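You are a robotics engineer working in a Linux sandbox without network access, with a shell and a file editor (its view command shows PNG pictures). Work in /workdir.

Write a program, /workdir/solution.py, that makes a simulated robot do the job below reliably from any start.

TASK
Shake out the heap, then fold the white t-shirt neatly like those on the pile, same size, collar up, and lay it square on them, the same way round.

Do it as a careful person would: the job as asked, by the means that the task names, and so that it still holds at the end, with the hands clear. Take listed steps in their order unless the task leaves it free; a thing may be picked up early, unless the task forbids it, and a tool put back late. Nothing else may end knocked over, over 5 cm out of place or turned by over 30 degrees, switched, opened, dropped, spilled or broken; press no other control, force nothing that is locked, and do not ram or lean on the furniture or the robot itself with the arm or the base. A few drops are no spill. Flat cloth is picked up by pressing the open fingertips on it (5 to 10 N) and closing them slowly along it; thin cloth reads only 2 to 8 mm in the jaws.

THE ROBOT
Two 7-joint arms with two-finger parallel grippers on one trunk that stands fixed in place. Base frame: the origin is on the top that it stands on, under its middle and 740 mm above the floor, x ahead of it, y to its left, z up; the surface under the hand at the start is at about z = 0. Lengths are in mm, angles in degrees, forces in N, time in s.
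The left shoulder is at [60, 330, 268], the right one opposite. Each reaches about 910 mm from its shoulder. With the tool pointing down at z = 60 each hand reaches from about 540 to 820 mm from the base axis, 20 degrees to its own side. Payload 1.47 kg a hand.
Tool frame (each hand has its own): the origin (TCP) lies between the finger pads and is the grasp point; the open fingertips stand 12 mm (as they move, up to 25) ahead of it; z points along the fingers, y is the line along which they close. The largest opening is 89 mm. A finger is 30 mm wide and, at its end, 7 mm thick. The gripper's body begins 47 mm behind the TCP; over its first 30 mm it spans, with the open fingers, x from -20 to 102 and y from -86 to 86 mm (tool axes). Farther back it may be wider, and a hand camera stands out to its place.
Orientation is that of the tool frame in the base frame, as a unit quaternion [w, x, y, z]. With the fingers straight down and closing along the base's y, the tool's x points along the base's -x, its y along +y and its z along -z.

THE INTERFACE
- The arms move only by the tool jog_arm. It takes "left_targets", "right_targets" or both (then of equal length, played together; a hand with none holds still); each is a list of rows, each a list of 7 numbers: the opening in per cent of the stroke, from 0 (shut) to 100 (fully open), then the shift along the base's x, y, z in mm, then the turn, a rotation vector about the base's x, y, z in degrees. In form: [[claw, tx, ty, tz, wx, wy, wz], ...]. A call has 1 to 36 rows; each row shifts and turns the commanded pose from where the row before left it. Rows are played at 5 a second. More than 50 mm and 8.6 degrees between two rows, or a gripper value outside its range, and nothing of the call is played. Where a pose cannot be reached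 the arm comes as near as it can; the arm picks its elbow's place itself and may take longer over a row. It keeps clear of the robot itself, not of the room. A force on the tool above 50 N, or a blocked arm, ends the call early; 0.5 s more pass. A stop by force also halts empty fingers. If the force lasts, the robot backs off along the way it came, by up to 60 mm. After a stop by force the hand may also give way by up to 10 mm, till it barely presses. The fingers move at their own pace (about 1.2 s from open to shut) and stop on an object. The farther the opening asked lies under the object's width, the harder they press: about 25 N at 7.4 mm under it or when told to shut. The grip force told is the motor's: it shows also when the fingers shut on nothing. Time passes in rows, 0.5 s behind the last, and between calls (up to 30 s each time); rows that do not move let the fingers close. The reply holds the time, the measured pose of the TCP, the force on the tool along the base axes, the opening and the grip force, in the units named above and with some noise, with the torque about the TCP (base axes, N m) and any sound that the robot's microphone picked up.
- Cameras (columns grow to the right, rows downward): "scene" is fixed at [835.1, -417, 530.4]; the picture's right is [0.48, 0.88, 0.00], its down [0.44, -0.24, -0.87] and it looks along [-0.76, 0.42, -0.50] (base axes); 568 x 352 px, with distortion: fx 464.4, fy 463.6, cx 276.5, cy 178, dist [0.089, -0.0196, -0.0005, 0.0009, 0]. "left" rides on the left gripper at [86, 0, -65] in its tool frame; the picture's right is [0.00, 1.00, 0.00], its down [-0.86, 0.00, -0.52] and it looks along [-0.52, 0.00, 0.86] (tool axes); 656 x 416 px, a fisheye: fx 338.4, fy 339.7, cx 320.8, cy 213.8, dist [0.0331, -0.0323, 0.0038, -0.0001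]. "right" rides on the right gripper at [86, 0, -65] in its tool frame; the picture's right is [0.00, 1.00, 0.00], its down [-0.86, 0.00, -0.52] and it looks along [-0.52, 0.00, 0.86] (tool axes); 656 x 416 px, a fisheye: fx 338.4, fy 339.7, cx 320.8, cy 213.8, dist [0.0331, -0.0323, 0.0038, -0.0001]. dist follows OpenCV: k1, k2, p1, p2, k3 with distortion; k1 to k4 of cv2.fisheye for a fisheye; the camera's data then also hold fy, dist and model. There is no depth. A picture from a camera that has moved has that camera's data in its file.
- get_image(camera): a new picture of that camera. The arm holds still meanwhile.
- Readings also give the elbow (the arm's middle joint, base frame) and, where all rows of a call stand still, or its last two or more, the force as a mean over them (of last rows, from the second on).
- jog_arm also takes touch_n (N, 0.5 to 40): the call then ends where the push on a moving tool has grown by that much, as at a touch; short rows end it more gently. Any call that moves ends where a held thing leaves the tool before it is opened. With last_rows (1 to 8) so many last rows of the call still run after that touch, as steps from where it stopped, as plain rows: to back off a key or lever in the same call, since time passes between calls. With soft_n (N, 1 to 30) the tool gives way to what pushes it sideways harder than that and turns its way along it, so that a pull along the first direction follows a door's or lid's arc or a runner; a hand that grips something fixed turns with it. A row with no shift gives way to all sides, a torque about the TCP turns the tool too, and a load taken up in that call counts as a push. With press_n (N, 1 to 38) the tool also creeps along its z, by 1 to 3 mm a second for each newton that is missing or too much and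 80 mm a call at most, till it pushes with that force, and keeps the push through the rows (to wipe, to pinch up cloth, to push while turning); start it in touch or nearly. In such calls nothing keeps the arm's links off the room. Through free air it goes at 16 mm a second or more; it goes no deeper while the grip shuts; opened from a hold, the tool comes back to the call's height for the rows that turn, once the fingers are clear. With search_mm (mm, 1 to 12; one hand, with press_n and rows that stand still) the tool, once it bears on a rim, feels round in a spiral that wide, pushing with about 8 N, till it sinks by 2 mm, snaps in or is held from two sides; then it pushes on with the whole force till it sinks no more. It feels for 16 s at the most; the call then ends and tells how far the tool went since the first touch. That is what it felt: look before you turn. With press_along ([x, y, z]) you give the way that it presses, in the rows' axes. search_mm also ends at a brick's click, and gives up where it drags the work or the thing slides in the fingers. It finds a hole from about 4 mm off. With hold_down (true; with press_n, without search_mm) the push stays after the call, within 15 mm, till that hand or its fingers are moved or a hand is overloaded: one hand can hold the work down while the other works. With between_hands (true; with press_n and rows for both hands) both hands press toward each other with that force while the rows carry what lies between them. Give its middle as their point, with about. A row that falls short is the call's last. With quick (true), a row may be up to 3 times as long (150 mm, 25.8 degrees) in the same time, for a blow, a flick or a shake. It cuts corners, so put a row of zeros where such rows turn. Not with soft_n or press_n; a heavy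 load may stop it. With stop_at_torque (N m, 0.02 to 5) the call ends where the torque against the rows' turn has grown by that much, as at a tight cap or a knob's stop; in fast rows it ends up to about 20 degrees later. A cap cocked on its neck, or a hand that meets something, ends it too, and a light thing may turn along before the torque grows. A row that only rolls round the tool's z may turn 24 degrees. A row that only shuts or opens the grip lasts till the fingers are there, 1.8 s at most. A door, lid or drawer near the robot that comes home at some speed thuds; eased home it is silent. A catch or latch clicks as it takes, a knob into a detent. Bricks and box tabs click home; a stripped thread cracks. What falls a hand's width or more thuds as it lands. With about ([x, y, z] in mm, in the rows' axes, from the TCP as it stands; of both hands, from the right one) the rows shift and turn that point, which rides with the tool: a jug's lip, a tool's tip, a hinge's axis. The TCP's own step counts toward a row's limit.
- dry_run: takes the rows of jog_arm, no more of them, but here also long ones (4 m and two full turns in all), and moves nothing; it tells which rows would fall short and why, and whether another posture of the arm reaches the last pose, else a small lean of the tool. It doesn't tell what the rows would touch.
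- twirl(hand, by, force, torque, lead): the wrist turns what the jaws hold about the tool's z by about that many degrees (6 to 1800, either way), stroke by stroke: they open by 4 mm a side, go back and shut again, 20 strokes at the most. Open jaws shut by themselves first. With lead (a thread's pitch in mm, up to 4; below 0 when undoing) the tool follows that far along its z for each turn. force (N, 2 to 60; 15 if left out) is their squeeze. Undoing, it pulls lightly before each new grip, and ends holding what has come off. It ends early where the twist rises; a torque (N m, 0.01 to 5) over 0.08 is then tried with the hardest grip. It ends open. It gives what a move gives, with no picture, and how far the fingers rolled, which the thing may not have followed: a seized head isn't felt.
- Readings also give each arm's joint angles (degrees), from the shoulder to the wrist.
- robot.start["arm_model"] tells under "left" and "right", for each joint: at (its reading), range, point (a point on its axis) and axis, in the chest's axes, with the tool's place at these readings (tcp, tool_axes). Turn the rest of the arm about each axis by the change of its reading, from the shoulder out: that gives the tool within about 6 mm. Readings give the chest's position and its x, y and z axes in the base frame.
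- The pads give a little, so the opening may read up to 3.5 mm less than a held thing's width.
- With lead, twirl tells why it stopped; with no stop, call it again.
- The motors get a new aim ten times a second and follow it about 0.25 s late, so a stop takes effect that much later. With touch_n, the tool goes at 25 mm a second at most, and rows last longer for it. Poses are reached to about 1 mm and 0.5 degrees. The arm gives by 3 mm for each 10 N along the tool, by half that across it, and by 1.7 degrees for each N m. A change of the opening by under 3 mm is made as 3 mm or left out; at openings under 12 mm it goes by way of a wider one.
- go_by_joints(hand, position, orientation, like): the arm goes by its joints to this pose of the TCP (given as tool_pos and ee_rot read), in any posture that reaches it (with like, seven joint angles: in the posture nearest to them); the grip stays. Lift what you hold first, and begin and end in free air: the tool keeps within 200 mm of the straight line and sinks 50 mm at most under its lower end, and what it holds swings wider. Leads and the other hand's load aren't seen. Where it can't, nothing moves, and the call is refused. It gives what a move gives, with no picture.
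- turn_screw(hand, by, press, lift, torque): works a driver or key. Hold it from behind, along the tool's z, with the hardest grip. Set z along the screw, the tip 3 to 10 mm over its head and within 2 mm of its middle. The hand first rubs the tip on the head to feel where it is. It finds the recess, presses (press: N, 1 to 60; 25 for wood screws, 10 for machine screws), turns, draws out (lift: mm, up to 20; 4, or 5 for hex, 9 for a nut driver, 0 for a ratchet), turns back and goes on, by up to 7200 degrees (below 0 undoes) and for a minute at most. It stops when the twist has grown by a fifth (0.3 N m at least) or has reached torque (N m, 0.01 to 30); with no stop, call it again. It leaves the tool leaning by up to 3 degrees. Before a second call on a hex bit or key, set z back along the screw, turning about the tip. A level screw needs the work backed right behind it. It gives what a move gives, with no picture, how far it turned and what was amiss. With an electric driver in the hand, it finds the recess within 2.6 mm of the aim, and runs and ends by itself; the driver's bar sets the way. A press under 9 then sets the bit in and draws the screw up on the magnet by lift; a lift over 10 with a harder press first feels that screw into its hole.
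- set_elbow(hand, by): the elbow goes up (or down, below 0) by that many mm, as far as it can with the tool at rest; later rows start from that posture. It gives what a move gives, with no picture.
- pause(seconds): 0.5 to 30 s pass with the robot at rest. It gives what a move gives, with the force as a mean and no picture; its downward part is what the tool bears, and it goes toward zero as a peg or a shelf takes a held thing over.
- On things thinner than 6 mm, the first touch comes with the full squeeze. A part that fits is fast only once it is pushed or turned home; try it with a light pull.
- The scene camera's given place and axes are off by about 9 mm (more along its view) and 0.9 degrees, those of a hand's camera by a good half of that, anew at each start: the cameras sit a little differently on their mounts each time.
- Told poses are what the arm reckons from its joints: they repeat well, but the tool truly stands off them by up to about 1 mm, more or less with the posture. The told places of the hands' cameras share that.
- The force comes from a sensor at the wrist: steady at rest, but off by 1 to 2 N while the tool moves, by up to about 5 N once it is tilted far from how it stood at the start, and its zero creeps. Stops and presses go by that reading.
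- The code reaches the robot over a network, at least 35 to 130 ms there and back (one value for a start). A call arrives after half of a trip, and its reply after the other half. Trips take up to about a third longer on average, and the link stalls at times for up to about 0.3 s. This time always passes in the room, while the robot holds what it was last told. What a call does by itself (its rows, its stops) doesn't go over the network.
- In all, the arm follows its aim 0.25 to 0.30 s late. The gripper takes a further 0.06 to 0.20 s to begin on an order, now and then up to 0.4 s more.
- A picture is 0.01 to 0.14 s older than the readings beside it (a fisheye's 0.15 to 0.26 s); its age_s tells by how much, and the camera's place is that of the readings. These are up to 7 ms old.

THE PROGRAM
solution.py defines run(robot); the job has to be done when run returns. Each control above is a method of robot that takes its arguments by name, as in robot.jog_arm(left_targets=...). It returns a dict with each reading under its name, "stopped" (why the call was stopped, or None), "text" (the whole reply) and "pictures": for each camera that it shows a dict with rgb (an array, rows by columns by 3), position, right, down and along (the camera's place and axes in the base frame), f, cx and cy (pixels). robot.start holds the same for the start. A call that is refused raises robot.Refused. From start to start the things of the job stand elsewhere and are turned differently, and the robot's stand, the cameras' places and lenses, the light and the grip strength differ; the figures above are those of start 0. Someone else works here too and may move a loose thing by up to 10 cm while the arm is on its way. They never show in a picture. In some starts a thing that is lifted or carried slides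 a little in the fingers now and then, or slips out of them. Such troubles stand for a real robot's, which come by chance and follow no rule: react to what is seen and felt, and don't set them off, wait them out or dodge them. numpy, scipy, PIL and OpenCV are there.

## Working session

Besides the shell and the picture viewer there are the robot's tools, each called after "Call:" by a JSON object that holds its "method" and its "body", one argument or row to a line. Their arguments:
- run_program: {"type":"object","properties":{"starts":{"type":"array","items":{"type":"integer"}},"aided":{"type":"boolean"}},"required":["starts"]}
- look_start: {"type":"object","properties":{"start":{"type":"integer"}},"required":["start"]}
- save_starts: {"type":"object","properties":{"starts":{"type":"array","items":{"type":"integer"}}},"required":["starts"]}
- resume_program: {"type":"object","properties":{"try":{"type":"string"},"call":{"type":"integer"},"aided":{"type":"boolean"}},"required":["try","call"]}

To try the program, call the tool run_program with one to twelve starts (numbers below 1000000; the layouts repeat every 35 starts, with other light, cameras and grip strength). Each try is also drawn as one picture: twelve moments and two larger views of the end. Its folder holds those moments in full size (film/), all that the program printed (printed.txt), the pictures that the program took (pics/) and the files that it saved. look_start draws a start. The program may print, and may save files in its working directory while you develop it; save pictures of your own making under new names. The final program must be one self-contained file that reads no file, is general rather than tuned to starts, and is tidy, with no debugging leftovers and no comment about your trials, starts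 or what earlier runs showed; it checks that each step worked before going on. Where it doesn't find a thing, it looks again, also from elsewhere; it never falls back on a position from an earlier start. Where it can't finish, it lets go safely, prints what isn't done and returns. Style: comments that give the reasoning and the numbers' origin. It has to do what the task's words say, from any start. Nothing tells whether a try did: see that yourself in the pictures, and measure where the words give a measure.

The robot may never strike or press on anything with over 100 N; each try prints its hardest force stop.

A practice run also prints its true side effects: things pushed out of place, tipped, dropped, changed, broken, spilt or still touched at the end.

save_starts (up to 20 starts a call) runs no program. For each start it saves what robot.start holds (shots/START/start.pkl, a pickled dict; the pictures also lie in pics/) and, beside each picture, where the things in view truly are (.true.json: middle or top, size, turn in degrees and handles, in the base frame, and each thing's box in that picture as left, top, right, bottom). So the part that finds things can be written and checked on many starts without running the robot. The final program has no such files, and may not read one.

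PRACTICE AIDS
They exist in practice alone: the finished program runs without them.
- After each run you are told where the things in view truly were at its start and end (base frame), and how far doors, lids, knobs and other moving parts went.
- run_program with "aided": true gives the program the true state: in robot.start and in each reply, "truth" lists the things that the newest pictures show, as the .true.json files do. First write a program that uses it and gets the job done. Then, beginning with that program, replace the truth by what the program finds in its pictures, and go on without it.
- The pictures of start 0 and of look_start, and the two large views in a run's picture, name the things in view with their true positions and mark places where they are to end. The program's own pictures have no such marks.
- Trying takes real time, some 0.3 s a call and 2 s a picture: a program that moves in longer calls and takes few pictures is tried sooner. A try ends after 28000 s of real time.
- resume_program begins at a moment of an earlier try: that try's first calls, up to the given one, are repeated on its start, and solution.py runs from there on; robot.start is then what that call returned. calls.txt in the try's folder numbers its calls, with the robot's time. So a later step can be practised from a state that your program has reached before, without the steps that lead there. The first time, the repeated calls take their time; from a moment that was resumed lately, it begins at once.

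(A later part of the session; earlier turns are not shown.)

```bash
cd /workdir; cat src/70_job.py src/80_run.py
```

```text
# ---------------------------------------------------------------- the job
PATIENCE = 1000.0       # s; until then, a result that is not neat is done over


class Job:
    def __init__(self, robot):
        self.arms = Arms(robot)
        self.room = self.eye = None
        self.misses = 0         # pinches in a row that took nothing; the next takes more
        self.mount = {hand: np.zeros(6) for hand in HANDS}

    # ------------------------------------------------------------ looking
    def shot(self, hand):
        return Shot(self.arms.picture(hand), self.arms.poses(), hand, self.mount[hand])

    def pile_in(self, shot):
        return find_pile(Map(shot, PILE_TOP, self.room.table), self.room.table)

    def views(self, *places):
        """Shots from those of the places (arguments of `view`) that the arm can get to."""
        for place in places:
            with suppress(Trouble):
                yield self.view(*place)

    def survey(self):
        """Finds the table, what stands on it and round it, and the true place of one hand's camera."""
        self.arms.take_view_posture()
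        shots = {hand: self.shot(hand) for hand in HANDS}
        self.room = self.arms.room = Room(list(shots.values()))
        pile = self.pile_in(shots["left"]) or self.pile_in(shots["right"])
        for self.eye in HANDS:
            y = SHOULDER[self.eye][1]
            pile = pile or next(filter(None, map(self.pile_in, self.views([[330, y]], [[400, y / 2], 520]))), None)
        if not pile:
            raise GiveUp("the pile is not to be seen")
        self.room.set_pile(pile)
        # The hand nearer to the pile will take the shirt there, and its camera does the looking.
        self.eye = pile.hand
        if not self.calibrate(shots[self.eye]):
            self.calibrate(self.look_at_pile())
        # Leaning back, the camera sees the table's rear edge.
        back = list(islice(self.views([[330, 0], 500, -8], [[360, SHOULDER[self.eye][1] / 3], 500, -8]), 1))
        shot = self.view([300, 0])
        self.room = self.arms.room = Room([shot, *back, shots[self.eye].remounted(self.mount[self.eye])])
        self.room.set_pile(self.pile_in(shot) or pile)

    def hold_eye(self, pose):
        """Takes the eye's hand to a pose and the other arm as far from it as it goes; tells if it can."""
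        pose = eased(self.eye, pose, self.room)
        options = [{self.eye: pose, OTHER[self.eye]: rest} for rest in rests(OTHER[self.eye], self.room)]
        gaps = [clearance({hand: np.array([poses[hand]] * 2) for hand in HANDS}, self.room).min() for poses in options]
        for poses, gap in zip(options, gaps):
            if gap > max(SAFE_GAP, min(max(gaps), AMPLE_GAP) - 5):
                self.arms.travel(poses)
                if self.arms.claw[self.eye] < 100:      # wide open, the fingers hide least
                    self.arms.set_claws([self.eye], 100)
                return True
        return False

    def view(self, point, height=630, lean=25):
        """A shot from over this point; leaning by 31 degrees, the camera would look straight down."""
        if not self.hold_eye([*point, height, 180, lean, 0]):
            raise Trouble("the arms cannot get into place for a look")
        return self.shot(self.eye)

    def calibrate(self, first):
        """Fits the eye's mount to the pile's print, seen in this shot and more; tells if it could."""
        hand, side = self.eye, -np.sign(SHOULDER[self.eye][1])
        ink = (self.pile_in(first) or self.room.pile).ink
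        out = heading(hand, ink)
        sightings = [(first, print_dots(first, ink))]
        # Views near and far, with the hand turned both ways and the print in different parts
        # of the picture: (turn, height, shift toward the middle, shift outward, lean).
        for turn, height, inward, outward, lean in ((90, 400, 240, 0, 25), (90, 150, 120, 0, 0),
                                                    (-45, 150, 0, 0, 0), (-90, 380, 0, 80, 0)):
            point = ink + inward * way(out + 90 * side) + outward * way(out)
            if self.hold_eye([*point, height, heading(hand, point) + 180 + side * turn, *(lean * way(out))]):
                shot = self.shot(hand)
                sightings.append((shot, print_dots(shot, ink)))
        count = max(len(dots) for _, dots in sightings)
        sightings = [(shot, dots) for shot, dots in sightings if len(dots) == count]
        mount = camera_mount(sightings) if count > 1 and len(sightings) > 2 else None
        say('calib', len(sightings), count, FITS and np.round(FITS[-1].x[:7], 1).tolist(), FITS and float(np.abs(FITS[-1].fun).max()))
        if mount is not None:
            self.mount[hand] = mount
        return mount is not None

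    def note_pile(self, shot, least=0.0):
        """Updates the pile's place, if the shot shows it bare and at least this far from the known one."""
        known, pile = self.room.pile, self.pile_in(shot)
        if pile and abs(pile.light - known.light) < 0.12 and abs(pile.width / known.width - 1) < 0.05 \
                and abs(pile.length / known.length - 1) < 0.05:
            moved = norm(pile.corners() - known.corners()).max()
            if moved >= least:
                self.room.set_pile(pile)
            if moved > 20:
                self.room.places = self.room.landings = None

    def look(self, height=6):
        """The shirt as it lies now; if it is not all in view, from other places too."""
        cloth = None
        points = [[300, 0], [330, -200], [330, 200]]
        for point in points:
            shot = self.view(point)
            self.note_pile(shot, 12)
            with suppress(Trouble):
                cloth = Cloth(Map(shot, height, self.room.table), self.room)
                if cloth.whole or point is not points[0]:
                    return cloth
                points[1] = np.clip(cloth.middle - [40, 0], [240, -230], [400, 230])
        if cloth:
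            return cloth
        raise GiveUp("the white shirt is not to be seen")

    def look_at_pile(self):
        return self.view(self.room.pile.frame.origin - [30, 0], 480)

    # ------------------------------------------------------------ handling
    def pinch(self, plan, gape=44, least=1.0):
        """Sets the plan's hands on the cloth, this wide open (mm), and gathers at least so much of it."""
        hands = list(plan.start)
        say('  pinch', float(plan.worth), *[(h[0], np.round(p).astype(int).tolist()) for h, p in plan.start.items()])
        try:
            self.arms.travel(plan.over)
            self.arms.set_claws(hands, min(gape + 8 * self.misses, 84) / STROKE * 100)
            self.arms.move([plan.start])
            press = dict(press_n=7, press_along=[0, 0, -1])
            for _ in range(3):      # each call sinks by some 25 mm
                self.arms.jog({hand: [STILL] * 7 for hand in hands}, **press)
                if all(self.arms.force(hand)[2] > 3 for hand in hands):
                    break
            for _ in range(3):      # a fold that pops out of the closing jaws ends the call
                with suppress(Slipped):
                    self.arms.set_claws(hands, 0, **press)
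                    break
        except Trouble:
            self.room.shunned += plan.start.values()
            raise
        if not all(self.arms.holds(hand, least) for hand in hands):
            self.misses += 1
            self.arms.set_claws(hands, 35)
            self.arms.rise(hands)
            raise Missed("a pinch took no cloth")
        self.misses = 0
        return hands

    def check_hold(self, hands):
        if not all(map(self.arms.holds, hands)):
            raise Slipped("the shirt slipped out of a hand")

    def carry(self, stops, step=46.0):
        try:
            self.arms.move(stops, step)
        except Trouble:
            if all(map(self.arms.holds, stops[-1])):        # not a slip, so the way is at fault
                self.room.shunned += stops[-1].values()
            raise
        self.check_hold(stops[-1])

    def let_go(self, hands, away, way_out=((12, 10), (20, 95))):
        """Opens a little and leaves in the direction `away`, off the cloth's edge, by (run, rise)."""
        self.arms.set_claws(hands, 35)
        poses = self.arms.poses()
        for share in (1, 0.6, 0):       # less far, if something is in the way
            stops = [{hand: eased(hand, poses[hand] + [*(share * run * way(away)), rise, 0, 0, 0], self.room)
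                      for hand in hands} for run, rise in way_out]
            gaps = clearance(tracks_through(poses, stops), self.room)
            if gaps.min() > min(gaps[0], 0) - 8:
                break
        self.arms.move(stops)

    def set_down(self):
        """After a mishap: whatever is still held goes down on the table, and the hands open."""
        holding = [hand for hand in HANDS if self.arms.holds(hand) and self.arms.pose(hand)[2] > HOVER + 20][:1]
        self.arms.set_claws([hand for hand in HANDS if hand not in holding], 50)
        for hand in holding:
            point = GRID.reshape(-1, 2)[self.room.workable.argmax()]
            pose = eased(hand, [*point, HOVER, heading(hand, point) + 180, 0, 0], self.room)
            with suppress(Trouble):
                self.arms.travel({hand: pose, OTHER[hand]: rests(OTHER[hand], self.room)[0]})
            self.arms.set_claws([hand], 50)
        with suppress(Trouble):
            self.arms.rise(HANDS)

    def insist(self, faults):
        """Starts over for any fault, as long as there is time for that."""
        if faults and self.arms.reading["time"] < PATIENCE:
            raise Trouble(", ".join(faults))

    def shake(self, hands, direction):
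        """Quick strokes to and fro, which make folds and sleeves fall out."""
        poses = self.arms.poses()
        stroke = max((np.array([*(length * way(direction)), 0, 0, 0, 0]) for length in (70, -70)),
                     key=lambda shift: min(SAFE_GAP, clearance(
                         tracks_through(poses, [{hand: poses[hand] + shift for hand in hands}]), self.room).min()))
        self.arms.jog({hand: [stroke, STILL, -stroke, STILL] * 2 for hand in hands}, quick=True)
        self.check_hold(hands)

    def stretch(self, hands, longest):
        """Parts the hands until the cloth between them is taut (it gives about 0.1 N a mm)."""
        line = self.arms.pose(hands[0])[:2] - self.arms.pose(hands[1])[:2]
        span, line = norm(line), unit(line)
        while span < longest - 6:
            pull = (self.arms.force(hands[1]) - self.arms.force(hands[0]))[:2] @ line / 2
            if pull > 1.8:
                return span - 6
            step = min(16 if pull < 0.8 else 8, (longest - span) / 2)
            poses = self.arms.poses()
            self.carry([{hand: eased(hand, poses[hand] + [*(side * step * line), 0, 0, 0, 0], self.room)
                         for hand, side in zip(hands, (1, -1))}])
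            span += 2 * step
        return span

    def lay(self, plan, frame):
        """Lifts the shirt, stretches it if two hands hold it, shakes it and lays it down."""
        say('lay to', frame.origin, frame.angle)
        hands = self.pinch(plan)
        self.carry(plan.stops[:LIFTED])
        down = plan.stops[LIFTED:]
        if len(hands) == 2:
            line = down[-1]["left"][:2] - down[-1]["right"][:2]
            inward = np.array([*((norm(line) - self.stretch(hands, norm(line))) / 2 * unit(line)), 0, 0, 0, 0])
            say('  span', float(norm(line) - 2 * norm(inward)))
            down = [{hand: eased(hand, stop[hand] + side * inward, self.room) for hand, side in zip(HANDS, (-1, 1))}
                    for stop in down]
        self.shake(hands, frame.angle)
        self.carry(down)
        self.let_go(hands, frame.angle)
        return frame

    def handle(self, plan, gape, least=1.0, way_out=((12, 10), (20, 95))):
        """Pinches, follows a plan, and leaves in the direction of its last move."""
        if not plan:
            raise Trouble("the arms cannot do the next step where the shirt lies")
        hands = self.pinch(plan, gape, least)
        if plan.swing:
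            self.carry(plan.stops[:4], 38)
            self.carry(plan.stops[4:4 + plan.swing], 140)
        self.carry(plan.stops[4 + plan.swing if plan.swing else 0:], 38)
        self.let_go(hands, angle_of(sum(plan.stops[-1][hand] - plan.stops[-3][hand] for hand in hands)), way_out)

    def plan_ahead(self, folding=False):
        """Works out, backward from the pile, where the steps before can take place."""
        room = self.room
        if not room.landings:
            room.stations = stations(room)
            room.landings = landings(room)
        if folding and room.landings and not room.places:
            room.places = folding_places(room)
        if not room.landings or folding and not room.places:
            raise GiveUp("there is no room to fold the shirt and take it to the pile")

    # ------------------------------------------------------------ shaking out
    def draw_out(self, cloth, tips):
        """Lifts the shirt by one tip, shakes it and draws it out; what hung lowest then trails."""
        hang = 550      # from a hem corner to the far sleeve
        frames = layings([(0, 0), (0, 60 - hang), (0, 10 - hang)], list(product((-90, 90), (-120, -250, -400))),
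                         [(-60, -hang - 50), (60, -hang - 50)], self.room)
        for tip in tips:
            spot = cloth.spot(tip)
            hands = [hand for hand in HANDS if plan_for({hand: (spot, [])}, self.room)]
            found = best_laying(frames[:80], lambda frame: best_of(
                dragging_plan(hand, spot, hang, frame, self.room) for hand in hands))
            if found:
                return self.lay(*found)
        raise GiveUp("no part of the shirt can be reached")

    def spread(self, cloth, tips):
        """Lays the shirt from two of its tips, stretched; gives the frame, or None if it cannot."""
        hang = 370      # under the line between two corners
        spots = [cloth.spot(tip) for tip in tips]
        pairs = hand_orders(spots, self.room)
        for span in (540, 480):     # the diagonal; failing room for that, from sleeve to sleeve
            frames = layings([(span / 2 - 15, 0), (15 - span / 2, 0), (150, 20 - hang), (-150, 20 - hang)],
                             list(product((-160, 0, 160), (-100, -250, -hang))), curtain(hang), self.room)
            found = best_laying(frames, lambda frame: best_of(
                laying_plan(pair, span, hang, frame, self.room) for pair in pairs), 12)
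            if found:
                return self.lay(*found)
        return None

    def can_fold(self, shirt):
        """Whether the shirt lies nearly as well for what follows as in the best place."""
        self.plan_ahead(folding=True)
        ease = ease_of_folding(shirt, self.room)
        say('  ease', float(ease), 'best', float(self.room.places[0][0]))
        return ease > self.room.places[0][0] - 45

    def lay_by_hem(self, cloth, shirt, face_up):
        """Lays the shirt out by its hem, face down if its face is known. Gives the frame, or
        None if it cannot, and whether the face is up afterwards."""
        self.plan_ahead(folding=True)
        task = (cloth.hem_spots(shirt), shirt.angle, face_up, self.room.places, self.room)
        found = hem_laying(*task)
        say('hem', shirt.origin, shirt.angle, 'face_up', face_up, 'ink', len(cloth.ink), 'direct', bool(found), len(self.room.places))
        found = found or hem_shifting(*task)
        if not found:
            return None, None
        plan, frame, turns = found
        say('  turns', turns)
        self.lay(plan, frame)
        return frame, None if face_up is None else face_up != turns

    def shake_out(self):
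        """Gets the shirt to lie flat and face down where it can be folded.

        What hangs lowest from one tip is a corner, and what hangs lowest from that is the
        corner opposite. Held by those two, a third corner hangs lowest; with the farther of
        the two it makes the pair of sleeves or of hem corners. Laid from the sleeves, the hem
        shows, and laid from the hem, the shirt lies flat."""
        laid, face_up, done, self.misses = None, None, [], 0
        while len(done) < 16 and self.misses < 6:
            cloth = self.look()
            shirt, likeness = find_hem(cloth)
            say('state', float(likeness), done)
            if likeness > 0.86 and cloth.lies_flat(shirt):
                face_up = len(cloth.ink) > 40
                if not face_up and self.can_fold(shirt):
                    return shirt
            with suppress(Missed):
                step, frame = "hem", None
                if likeness > 0.86 and done[-4:] != ["hem"] * 4 and self.misses < 3:
                    frame, face_up = self.lay_by_hem(cloth, shirt, face_up)
                if not frame:
                    face_up = None
                    step, frame = self.unfold(cloth, laid, done)
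                laid = frame
                done.append(step)
        raise Trouble("the shirt does not come to lie flat")

    def unfold(self, cloth, laid, done):
        """Spreads the shirt or draws it out, as the last laying allows; gives which, and the frame."""
        tips = []
        if laid:
            tips.append(cloth.farthest(laid.angle + 180))
            ends = [cloth.farthest(laid.angle + turn) for turn in ((0,) if done[-1] == "draw" else (70, -70))]
            other = max(ends, key=lambda end: norm(end - tips[0]))
            say('  tips', float(norm(tips[0] - other)))
            corners = done[-1] != "draw" or norm(tips[0] - other) > 480 or done[-3:] == ["draw"] * 3
            if corners and "draw" in done[-6:] and done[-3:] != ["spread"] * 3 and self.misses < 2:
                frame = self.spread(cloth, [tips[0], other])
                if frame:
                    return "spread", frame
        tips += cloth.tips()
        skipped = self.misses // 2 % len(tips)
        return "draw", self.draw_out(cloth, tips[skipped:] + tips[:skipped])

    # ------------------------------------------------------------ folding
    def persist(self, step, shirt, height):
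        """Looks and does a step, again if a pinch takes nothing; someone may have moved the shirt."""
        for _ in range(3):
            with suppress(Missed):
                return step(self.look(height), shirt)
        raise Trouble("the fingers get no hold of the shirt")

    def half_width(self):
        """Of the shirt with its sides folded in; the steps that follow widen it a little."""
        return (self.room.pile.width - 2) / 2

    def fold_side(self, cloth, shirt, side, line):
        """Folds in a side with its sleeve, about the line |u| = `line`."""
        u, v = shirt.of(cloth.edge)
        sleeve = np.clip(v[np.argmax(np.where(v > 260, side * u + 0.1 * v, -np.inf))] - 12, 335, 385)
        corner = cloth.ends(shirt, side * (cloth.side(shirt, side, [40]) - 25))[0][0] + 20
        tip, edge = cloth.side(shirt, side, [sleeve, corner]) - [10, 6]
        say('flap', side, np.array([tip, sleeve, edge, corner]), line)
        # Closing the fingers draws the whole shirt toward them, by 7 mm at the sleeve and 16 at the hem.
        # Where the hands have no room at the very tips, they take the cloth farther in.
        plans = ((flap_plan(shirt, side, [(min(tip, most), sleeve), (edge, corner + up)], line + np.array([7, 16]),
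                            self.room), cost) for most, up, cost in ((250, 0, 0), (210, 0, 15), (190, 25, 25)))
        self.handle(best_of(costing(plan, cost) for plan, cost in plans), 44)
        return shirt

    def fold_first_side(self, cloth, shirt):
        hem = cloth.along_sides(shirt, (1, -1), 250)[0]
        return self.fold_side(cloth, Frame(hem.origin, angle_of(cloth.neck(hem) - hem.origin)), 1, self.half_width())

    def fold_second_side(self, cloth, shirt):
        """Parallel to the first; where that is off, width and collar share the error."""
        edge, strays = cloth.along_sides(shirt, (1,), 430)
        shirt = Frame(edge.at(-self.half_width(), 0), edge.angle)
        neck = shirt.of(cloth.neck(shirt))[0]
        say('one flap: stray', float(np.ptp(strays)), 'neck', float(neck), 'other side', cloth.side(shirt, -1, [40, 240]))
        if np.ptp(strays) > 25 or abs(neck) > 25 or not abs(cloth.side(shirt, -1, [40])[0] - HALF_BODY) < 35:
            raise Trouble("the first side is not folded in straight")
        return self.fold_side(cloth, shirt, -1, self.half_width() - neck / 2)

    def fold_hem(self, cloth, shirt):
        """Turns the hem's half over onto the collar's, which is limp and would not stay smooth."""
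        pile = self.room.pile
        shirt, edges = cloth.along_sides(shirt, (1, -1), 430)
        widths, (neck, length) = edges[0] - edges[1], shirt.of(cloth.neck(shirt))
        say('strip', widths[::3], 'neck', float(neck), 'len', float(length))
        if widths.max() > pile.width + 45 or abs(length - SHIRT_LENGTH) > 35:
            raise Trouble("the second side is not folded in")
        if widths.max() > pile.width + 26 or np.median(widths) < pile.width - 22 or abs(neck) > 20:
            self.insist(["the sides are not folded in evenly"])
        across = edges[:, 0] + [-17, 17]
        places = list(zip(across, cloth.ends(shirt, across)[0] + 17))
        self.handle(halving_plan(shirt, places, length + OVERSHOOT, self.room), 58, 3.3)
        return shirt

    def roll_over(self, cloth, shirt):
        """Brings front and collar to the top. A pinch that reads under 4 mm has not all layers."""
        folded = Folded(cloth, shirt.angle)
        if abs(folded.length - SHIRT_LENGTH / 2) > 50:
            raise Trouble("the hem is not folded over")
        self.plan_ahead()
        self.handle(best_rolling(folded, self.room), 44, 4, ((12, 6), (25, 8), (28, 95)))
        return Frame(folded.frame.origin, folded.frame.angle + 180)

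    # ------------------------------------------------------------ stacking
    def carry_folded(self, plan, folded):
        """A pinch that reads under 6.6 mm mostly has only one half, and the shirt would unfold.
        On their way out, the inner fingers stroke the pinches' pleats flat."""
        self.handle(plan, folded.gape, 6.6 - 0.6 * self.misses, ((30, 1), (42, 8), (45, 95)))

    def stack(self, cloth, shirt):
        """Carries the shirt onto the pile; first to a better place, if the arms need that."""
        for may_stage in (True, True, False):
            folded = Folded(cloth, shirt.angle)
            self.insist(folded.faults(self.room.pile, 6))
            folded.find_holds(8 * self.misses)      # a hem that lies hidden is farther in
            self.note_pile(self.look_at_pile())
            self.plan_ahead()
            direct = stacking_plan(folded, self.room)
            staged, station = staging_plan(folded, self.room) if may_stage else (None, None)
            plan = best_of([direct, staged])
            say('stack', direct and float(direct.worth), plan and float(plan.worth))
            self.carry_folded(plan, folded)
            if plan is direct:
                return
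            cloth, shirt.angle = self.look(16), station.angle

    def square_up(self):
        """Looks at the shirt on the pile and lays it anew if it is off; gives what is still amiss."""
        pile = self.room.pile
        for tries_left in (2, 1, 0):
            shot = self.look_at_pile()
            under, cloth = (Cloth(Map(shot, PILE_TOP + rise, self.room.table), self.room, True) for rise in (0, 14))
            frame = pile_under(under.view, under.mask, pile)
            if frame is not pile.frame:
                say('pile was', pile.frame.origin, pile.frame.angle, 'now', frame.origin, frame.angle)
                pile.frame, self.room.landings = frame, None
                self.room.set_pile(pile)
            folded = Folded(cloth, pile.frame.angle)
            faults, off = folded.faults(pile), folded.off_edges(pile)
            if not tries_left or off < 21:
                break
            self.plan_ahead()
            folded.find_holds(8 * self.misses)
            plan = stacking_plan(folded, self.room)
            if not plan:
                break
            with suppress(Missed):
                self.carry_folded(plan, folded)
        return faults + ["it does not lie square on the pile"] * int(off > 23)

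    def attempt(self):
        """The whole job, from any state of the shirt; gives what is still amiss."""
        shirt = self.shake_out()
        # Each step checks the one before; the outline lies higher with each fold.
        for step, height in ((self.fold_first_side, 6), (self.fold_second_side, 8), (self.fold_hem, 10),
                             (self.roll_over, 16), (self.stack, 16)):
            shirt = self.persist(step, shirt, height)
        faults = self.square_up()
        self.insist(faults)
        return faults


def run(robot):
    job = Job(robot)
    try:
        job.survey()
        for attempts_left in range(9, -1, -1):
            try:
                faults = job.attempt()
                print("Not done well: " + ", ".join(faults) if faults else "The shirt lies folded on the pile.")
                return
            except (Trouble, robot.Refused, ValueError) as trouble:      # ValueError: a fit to an outline failed
                if not attempts_left or job.arms.reading["time"] > PATIENCE + 300:
                    raise GiveUp(trouble) from None
                print(f"Starting over: {trouble}")
                say('TROUBLE', __import__('traceback').format_exc()[-500:])
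                job.set_down()
    except (GiveUp, Trouble, robot.Refused) as reason:
        say('STOP', __import__('traceback').format_exc()[-500:])
        if job.room and job.room.pile:
            with suppress(Trouble, robot.Refused):
                job.set_down()
        print(f"Not done: the shirt is not folded on the pile ({reason}).")
```

```bash
cd /workdir; cat dev/fin.py; python3 dev/fin.py 064:41,63,58,54,71,42,49,51,66
```

```text
# result on the pile: top view with the true pile outline and measures.  fin.py 032 033 017:2
import sys; sys.path.insert(0,'/workdir/dev')
from off import *
def local(shot,F,z,half=190,k=1.0):
    g=np.arange(-half,half,1/k); P=F.at(-g[None],-g[:,None]); at=shot.pixels(np.concatenate([P,np.full(P.shape[:2]+(1,),z)],-1)).astype(np.float32)
    im=cv2.remap(shot.picture['rgb'],at,None,cv2.INTER_CUBIC)[:,:,::-1].astype(float); return np.clip(im*225/np.percentile(im,98),0,255).astype(np.uint8).copy(),lambda p:np.round((half-np.stack(F.of(p),-1))*k).astype(np.int32)
def marks(im,to,l):
    W=l['truth'].get('white')
    for c,col in zip(W['own_corners']+[W['neck']],[(0,0,255)]*2+[(255,0,0)]*2+[(0,200,0)]): cv2.circle(im,to(np.array(c[:2])).tolist(),2,col,-1)
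def result(run,name,l=None):
    l=l or [l for l in looks(run) if l['cam']!='scene' and 'grey' in l['truth']][-1]; G=l['truth']['grey']; F=S.Frame(G['centre'][:2],G['yaw']+90); W=l['truth']['white']
    im,to=local(l['shot'],F,56,160); g=cv2.GaussianBlur(im.astype(np.float32).mean(2),(0,0),1); m=S.ndi.binary_fill_holes(g>0.8*np.median(g[100:220,100:220])); lab,n=S.ndi.label(S.ndi.binary_opening(m,iterations=2)); m=lab==lab[160,160]
    txt=''
    if m.sum()>20000:
        r,c=np.nonzero(m); e=[]
        for M in (m,m[:,::-1],m.T,m.T[:,::-1]):
            rows=M[M.any(1)]; x=160-rows.argmax(1); k=len(x); e.append((np.median(x[k//6:-k//6]),x.max()))
        (_,_),(a,b),t=cv2.minAreaRect(np.column_stack([c,r]).astype(np.float32)); e=np.array(e)
        txt=f'size {e[0,0]+e[1,0]:.0f}x{e[2,0]+e[3,0]:.0f} edges(L,R,collar,fold) {(e[:,0]-[107.5,107.5,122,122]).round().astype(int).tolist()} max {(e[:,1]-[107.5,107.5,122,122]).round().astype(int).tolist()} turn {S.wrap(t,90):.0f} fill {m.sum()/a/b:.2f}'
    cv2.polylines(im,[to(F.at(np.array([-1,1,1,-1])*107.5,np.array([-1,-1,1,1])*122))],True,(0,0,255),1); marks(im,to,l); cv2.putText(im,name,(2,14),0,.5,(0,255,255),1)
    print(name,txt,'neck',np.round(F.of(np.array(W['neck'][:2]))).astype(int).tolist(),'top',W['top_z']); return im
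if __name__=='__main__':
    ims=[]
    for a in sys.argv[1:]:
        k,*s=a.split(':')
        for run in ([f'runs/{k}_start{x}' for x in s[0].split(',')] if s else sorted(glob.glob(f'runs/{k}_*'))):
            try: ims.append(result(run,run[5:].replace('_start',':')))
            except Exception as e: print(run,repr(e))
    sheet(ims,min(len(ims),5 if len(ims)<11 else 6),'out/a.png')
064:41 size 188x188 edges(L,R,collar,fold) [-11, -16, -15, -41] max [12, -10, -2, -32] turn -1 fill 0.72 neck [-14, 111] top 84.0
064:63 size 220x225 edges(L,R,collar,fold) [-2, 8, -21, 2] max [0, 14, -4, 3] turn 2 fill 0.89 neck [12, 98] top 79.0
064:58 size 225x226 edges(L,R,collar,fold) [2, 8, -1, -17] max [4, 16, 9, -15] turn -1 fill 0.90 neck [-8, 114] top 80.0
064:54 size 213x226 edges(L,R,collar,fold) [8, -10, -22, 4] max [8, -8, -8, 5] turn 1 fill 0.92 neck [22, 98] top 84.0
064:71 size 218x210 edges(L,R,collar,fold) [2, 1, -4, -30] max [10, 2, 10, -29] turn 0 fill 0.89 neck [-8, 118] top 95.0
064:42 size 228x218 edges(L,R,collar,fold) [14, 0, -28, 3] max [18, 8, -6, 6] turn 5 fill 0.87 neck [7, 105] top 87.0
064:49 size 215x215 edges(L,R,collar,fold) [2, -2, -28, -1] max [6, 2, -13, 2] turn 1 fill 0.89 neck [-16, 95] top 75.0
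064:51 size 202x226 edges(L,R,collar,fold) [-8, -4, -10, -8] max [-4, 0, 7, -1] turn 4 fill 0.89 neck [-7, 112] top 81.0
064:66 size 186x206 edges(L,R,collar,fold) [-24, -4, -27, -11] max [-12, 8, -17, -8] turn -5 fill 0.89 neck [-12, 92] top 88.0
```

View /workdir/out/a.png

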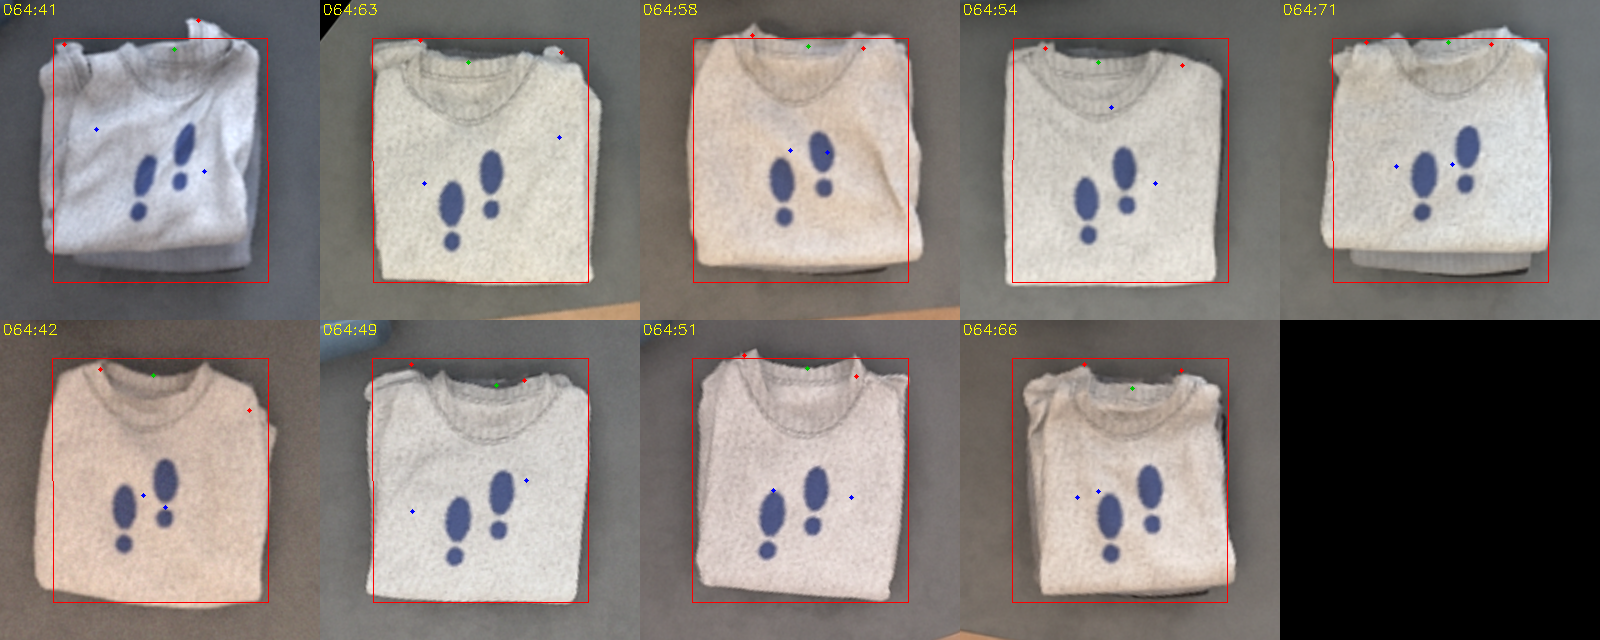

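```bash
cd /workdir; cat src/10_base.py src/35_cloth.py
```

```text
from collections import namedtuple
from contextlib import suppress
from functools import cache
from heapq import heappop, heappush
from itertools import accumulate, islice, product, takewhile

import cv2
import numpy as np
from scipy import ndimage as ndi
from scipy.optimize import least_squares
from scipy.spatial.transform import Rotation

HANDS = ("left", "right")
OTHER = {"left": "right", "right": "left"}


class Trouble(Exception):
    """A step did not work; the shirt may be in any state and has to be looked at again."""


class Missed(Trouble):
    """A pinch took nothing, so the shirt still lies as it did."""


class Slipped(Trouble):
    """Cloth left the jaws."""


class GiveUp(Exception):
    """The job cannot be finished."""


def way(angle):
    """Unit vector on the table for an angle in degrees."""
    a = np.radians(angle)
    return np.stack([np.cos(a), np.sin(a)], -1)


def angle_of(v):
    v = np.asarray(v)
    return np.degrees(np.arctan2(v[..., 1], v[..., 0]))


def wrap(angle, period=360):
    return (angle + period / 2) % period - period / 2


def norm(v):
    return np.linalg.norm(v, axis=-1)


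def unit(v):
    return v / (norm(v)[..., None] + 1e-9)


# ---------------------------------------------------------------- the white shirt
# One half of the spread shirt, u across it and v from the hem toward the collar, as measured
# in pictures: hem corner, armpit, the two ends of the cuff, shoulder, neck.
HALF_SHIRT = np.array([[176, 0], [176, 280], [215, 295], [215, 385], [150, 437], [55, 478]], float)
SHIRT = np.vstack([HALF_SHIRT, HALF_SHIRT[::-1] * [-1, 1]])
HALF_BODY, SHIRT_LENGTH = 176.0, 478.0


class Cloth:
    """The white shirt's outline, as it lies on the table."""

    def __init__(self, view, room, stacked=False):
        self.view, self.room = view, room
        # The pile's top is seen beyond its foot; there, only what is whiter than it counts.
        pile = room.pile.corners(8)
        on_pile = painted(hull([*pile, *self.projected(pile, PILE_TOP, view.height)]))
        allowed = view.seen & (room.on_table > -30) & (room.off_tall > 0)
        bright = view.light > np.where(on_pile | stacked, room.pile.light + 0.14, 0.22)
        white = opened(allowed & bright & (view.warmth < 0.25), 3)
        blue = view.blue & allowed & (stacked | ~on_pile)
        parts = patches(ndi.binary_closing(white | blue, iterations=3), 6000)
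        if not parts:
            raise Trouble("the white shirt is not to be seen")
        self.mask = ndi.binary_fill_holes(parts[0])
        self.points, self.edge = GRID[self.mask], outline(self.mask)
        self.middle, self.depth = self.points.mean(0), depth_in(self.mask)
        self.ink = GRID[blue & (self.depth > 2)]
        self.whole = view.seen[(self.depth < 0) & (self.depth > -6)].mean() > 0.97

    def projected(self, points, height, onto):
        """Where the camera's rays through points at one height meet another height."""
        camera = self.view.shot.place
        return camera[:2] + (points - camera[:2]) * (camera[2] - onto) / (camera[2] - height)

    def outward(self, point):
        """The direction in which the outline points at one of its points."""
        return angle_of(point - self.points[norm(self.points - point) < 55].mean(0))

    def farthest(self, direction):
        """The outline's outermost point in a direction; of a blunt end, its middle."""
        reach = self.edge @ way(direction)
        close = self.edge[(reach > reach.max() - 4) & (norm(self.edge - self.edge[reach.argmax()]) < 50)]
        return self.edge[norm(self.edge - close.mean(0)).argmin()]

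    def tips(self):
        """The parts that stick out, the most pointed and farthest out first."""
        found = []
        for point in (self.farthest(direction) for direction in range(0, 360, 15)):
            filled = (norm(self.points - point) < 55).sum() * CELL ** 2 / (np.pi * 55 ** 2)
            # On the side turned from the camera, a heap's top is seen beyond its foot.
            averted = max(0, (point - self.view.shot.place[:2]) @ way(self.outward(point)))
            found.append((norm(point - self.middle) - 200 * filled - 0.1 * averted, point))
        tips = []
        for _, point in sorted(found, key=lambda item: -item[0]):
            if all(norm(point - other) > 45 for other in tips):
                tips.append(point)
        return tips

    def spot(self, tip, inset=14.0):
        """Where and along which direction to pinch a tip."""
        direction = self.outward(tip)
        point, ground = tip - inset * way(direction), 0.0
        raised_point = self.projected(point, self.view.height, PILE_TOP + 10)
        if sample(self.room.off_pile, raised_point) < 0:
            point, ground = raised_point, PILE_TOP + 10
        return Spot(point, direction, ground, (0, -30, 30, 90))

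    def side(self, frame, side, stations):
        """How far the outline lies to one side (1 or -1) of a frame's v axis, at these v."""
        return side * extent(self.mask, frame, stations)[(side + 1) // 2]

    def ends(self, frame, stations):
        """The v at which the outline begins and ends, at these u."""
        return extent(self.mask, frame, stations, across=False)

    def along_sides(self, shirt, sides, last):
        """The frame, turned and shifted to the mean line of these sides from the hem up to
        v = `last`; and how far they stray from that line, as rows of u."""
        stations = np.arange(25, last, 15.0)
        for _ in range(3):
            edges = np.array([side * self.side(shirt, side, stations) for side in sides])
            met = np.isfinite(edges).all(0)
            if met.sum() < 8:
                raise Trouble("the shirt is not where it was left")
            slope, shift = np.polyfit(stations[met], edges.mean(0)[met], 1)
            start = np.nanmedian(self.ends(shirt, shift - 100 * np.mean(sides) + np.arange(-60, 61, 10))[0])
            shirt = Frame(shirt.at(shift + slope * start, start), shirt.angle + np.degrees(np.arctan(slope)))
        return shirt, edges

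    def neck(self, shirt):
        """The point midway between the collar's tips, which stand out from the shoulders."""
        u, v = shirt.of(self.edge)
        tips = [np.argmax(np.where(np.abs(side * u - 55) < 42, v + 0.2 * side * u, -np.inf)) for side in (1, -1)]
        return self.edge[tips].mean(0)

    def lies_flat(self, shirt):
        """Whether hem, sides and neck lie where a spread shirt has them, and the shoulders as
        far out as they will show; sleeves may lie as they like, since they are folded in."""
        half = np.vstack([np.linspace(*pair, 8) for pair in (
            ([10, 0], [160, 0]), ([HALF_BODY, 15], [HALF_BODY, 255]), ([110, 454], HALF_SHIRT[-1]))])
        off = np.abs(sample(self.depth, shirt.at(half[:, 0] * [[1], [-1]], half[:, 1])))
        say('   flat?', float(np.percentile(off, 90)), float(off.max()), float(shirt.of(self.edge)[1].max()))
        return np.percentile(off, 90) < 13 and off.max() < 20 and shirt.of(self.edge)[1].max() < SHIRT_LENGTH + 22

    def hem_spots(self, shirt):
        """The hem's corners, to be pinched across the hem, just inside both edges."""
        spots = []
        for side in (1, -1):
            near = self.edge[norm(self.edge - shirt.at(side * HALF_BODY, 0)) < 90]
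            u, v = shirt.of(near[np.argmax(near @ (side * shirt.side - shirt.along))])
            u = side * (np.fmin(self.side(shirt, side, [v + 25])[0], abs(u) + 10) - 17)
            spots.append(Spot(shirt.at(u, np.fmax(self.ends(shirt, [u - 8 * side])[0][0], v - 10) + 4), shirt.angle))
        return spots


def find_hem(cloth):
    """The end of the cloth that looks most like the hem: a straight edge and two square sides.

    Gives its frame (origin at the hem's middle, v into the shirt) and the share of those
    three edges that the outline follows."""
    across, up = np.linspace(-0.9, 0.9, 21), np.arange(15, 211, 15.0)

    def edges(half):
        return np.concatenate([across * half, 0 * up + half, 0 * up - half]), np.concatenate([0 * across, up, up])

    def misfit(values):
        return sample(cloth.depth, Frame(values[:2], values[2]).at(*edges(values[3])))

    guesses = []
    shifts = np.stack(np.meshgrid(np.arange(-96, 97, 12.0), np.arange(-6, 80, 12.0)), -1).reshape(-1, 2)
    for angle in range(0, 360, 5):
        frame = Frame(cloth.middle, angle)
        origins = frame.at(shifts[:, 0], frame.of(cloth.edge)[1].min() + shifts[:, 1])
        off = sample(cloth.depth, origins[:, None] + Frame([0, 0], angle).at(*edges(HALF_BODY - 5)))
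        cost = np.minimum(np.abs(off), 30).mean(1)
        guesses.append((cost.min(), angle, origins[cost.argmin()]))
    found = []
    for _, angle, origin in sorted(guesses, key=lambda guess: guess[0]):
        if len(found) < 4 and all(abs(wrap(angle - other.angle)) > 40 for other, _ in found):
            # Soft pleats make the body narrower, by up to 30 mm; it is never much wider.
            fit = least_squares(misfit, [*origin, angle, HALF_BODY - 5], loss="cauchy", f_scale=6,
                                bounds=([-np.inf] * 3 + [HALF_BODY - 15], [np.inf] * 3 + [HALF_BODY + 4])).x
            found.append((Frame(fit[:2], fit[2]), np.mean(np.exp(-(misfit(fit) / 14) ** 2))))
    return max(found, key=lambda hem: hem[1])


class Folded:
    """The measures of the folded shirt, whose collar is expected to point about along `angle`.

    Its frame lies at its middle, with v toward the collar."""

    def __init__(self, cloth, angle):
        angle += wrap(cv2.minAreaRect(cloth.edge.astype(np.float32))[2] - angle, 90)
        self.cloth = cloth
        self.frame, self.width, self.length = squared(cloth.mask, Frame(cloth.middle, angle))
        self.ends = cloth.ends(self.frame, np.array([1, -1]) * (self.width / 2 - 30))[1]
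        if np.isnan(self.ends).any():
            raise Trouble("the shirt has lost its shape")
        u, v = self.frame.of(cloth.edge)
        self.sticking_out = max(np.abs(u).max() - self.width / 2, np.abs(v).max() - self.length / 2)
        self.filled = len(cloth.points) * CELL ** 2 / (np.ptp(u) * np.ptp(v))
        say('  folded', self.frame.origin, self.frame.angle, self.width, self.length, 'ends', self.ends, 'out', self.sticking_out, 'fill', self.filled, 'ink', len(cloth.ink), np.array(self.frame.of(cloth.ink.mean(0))) if len(cloth.ink) else '', 'widths', np.diff(extent(cloth.mask, self.frame, np.arange(-100, 101, 25)), axis=0))

    def find_holds(self, deeper):
        """Where the fingers go at the open end's corners: from beyond the outline to well within
        both hem and shoulders. Those end 128 mm from the print's middle."""
        inner = np.minimum(self.ends - 49, self.frame.of(self.cloth.ink.mean(0))[1] + 128 - 30) - deeper
        self.holds, self.gape = inner, np.clip((self.ends + 9 - inner).max(), 58, 82)

    def faults(self, pile, slack=0):
        """What keeps it from being folded neatly, like the pile's shirts.

        Those bulge some 15 mm beyond the size that their edges give, so the sizes that are
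        within 25 mm of both lie mostly above that."""
        if len(self.cloth.ink) < 100:
            raise Trouble("the front of the shirt is not on top")
        checks = {"its size is off": max(abs(self.width - pile.width - 6), abs(self.length - pile.length - 6)) < 20 + slack,
                  "something sticks out": self.sticking_out < 17,
                  "it is not square": self.filled > 0.82,
                  "its front is not in the middle": abs(self.frame.of(self.cloth.ink.mean(0))[0]) < 25}
        return [fault for fault, fine in checks.items() if not fine]

    def off_edges(self, pile):
        """How far it is from the pile's four edges, at the worst."""
        u, v = pile.frame.of(self.cloth.edge)
        off = np.array([u.max(), -u.min(), v.max(), -v.min()]) - np.repeat([pile.width + 12, pile.length + 18], 2) / 2
        say('  off', off, 'turn', wrap(self.frame.angle - pile.frame.angle), np.array(pile.frame.of(self.frame.origin)))
        return np.abs(off).max()
```

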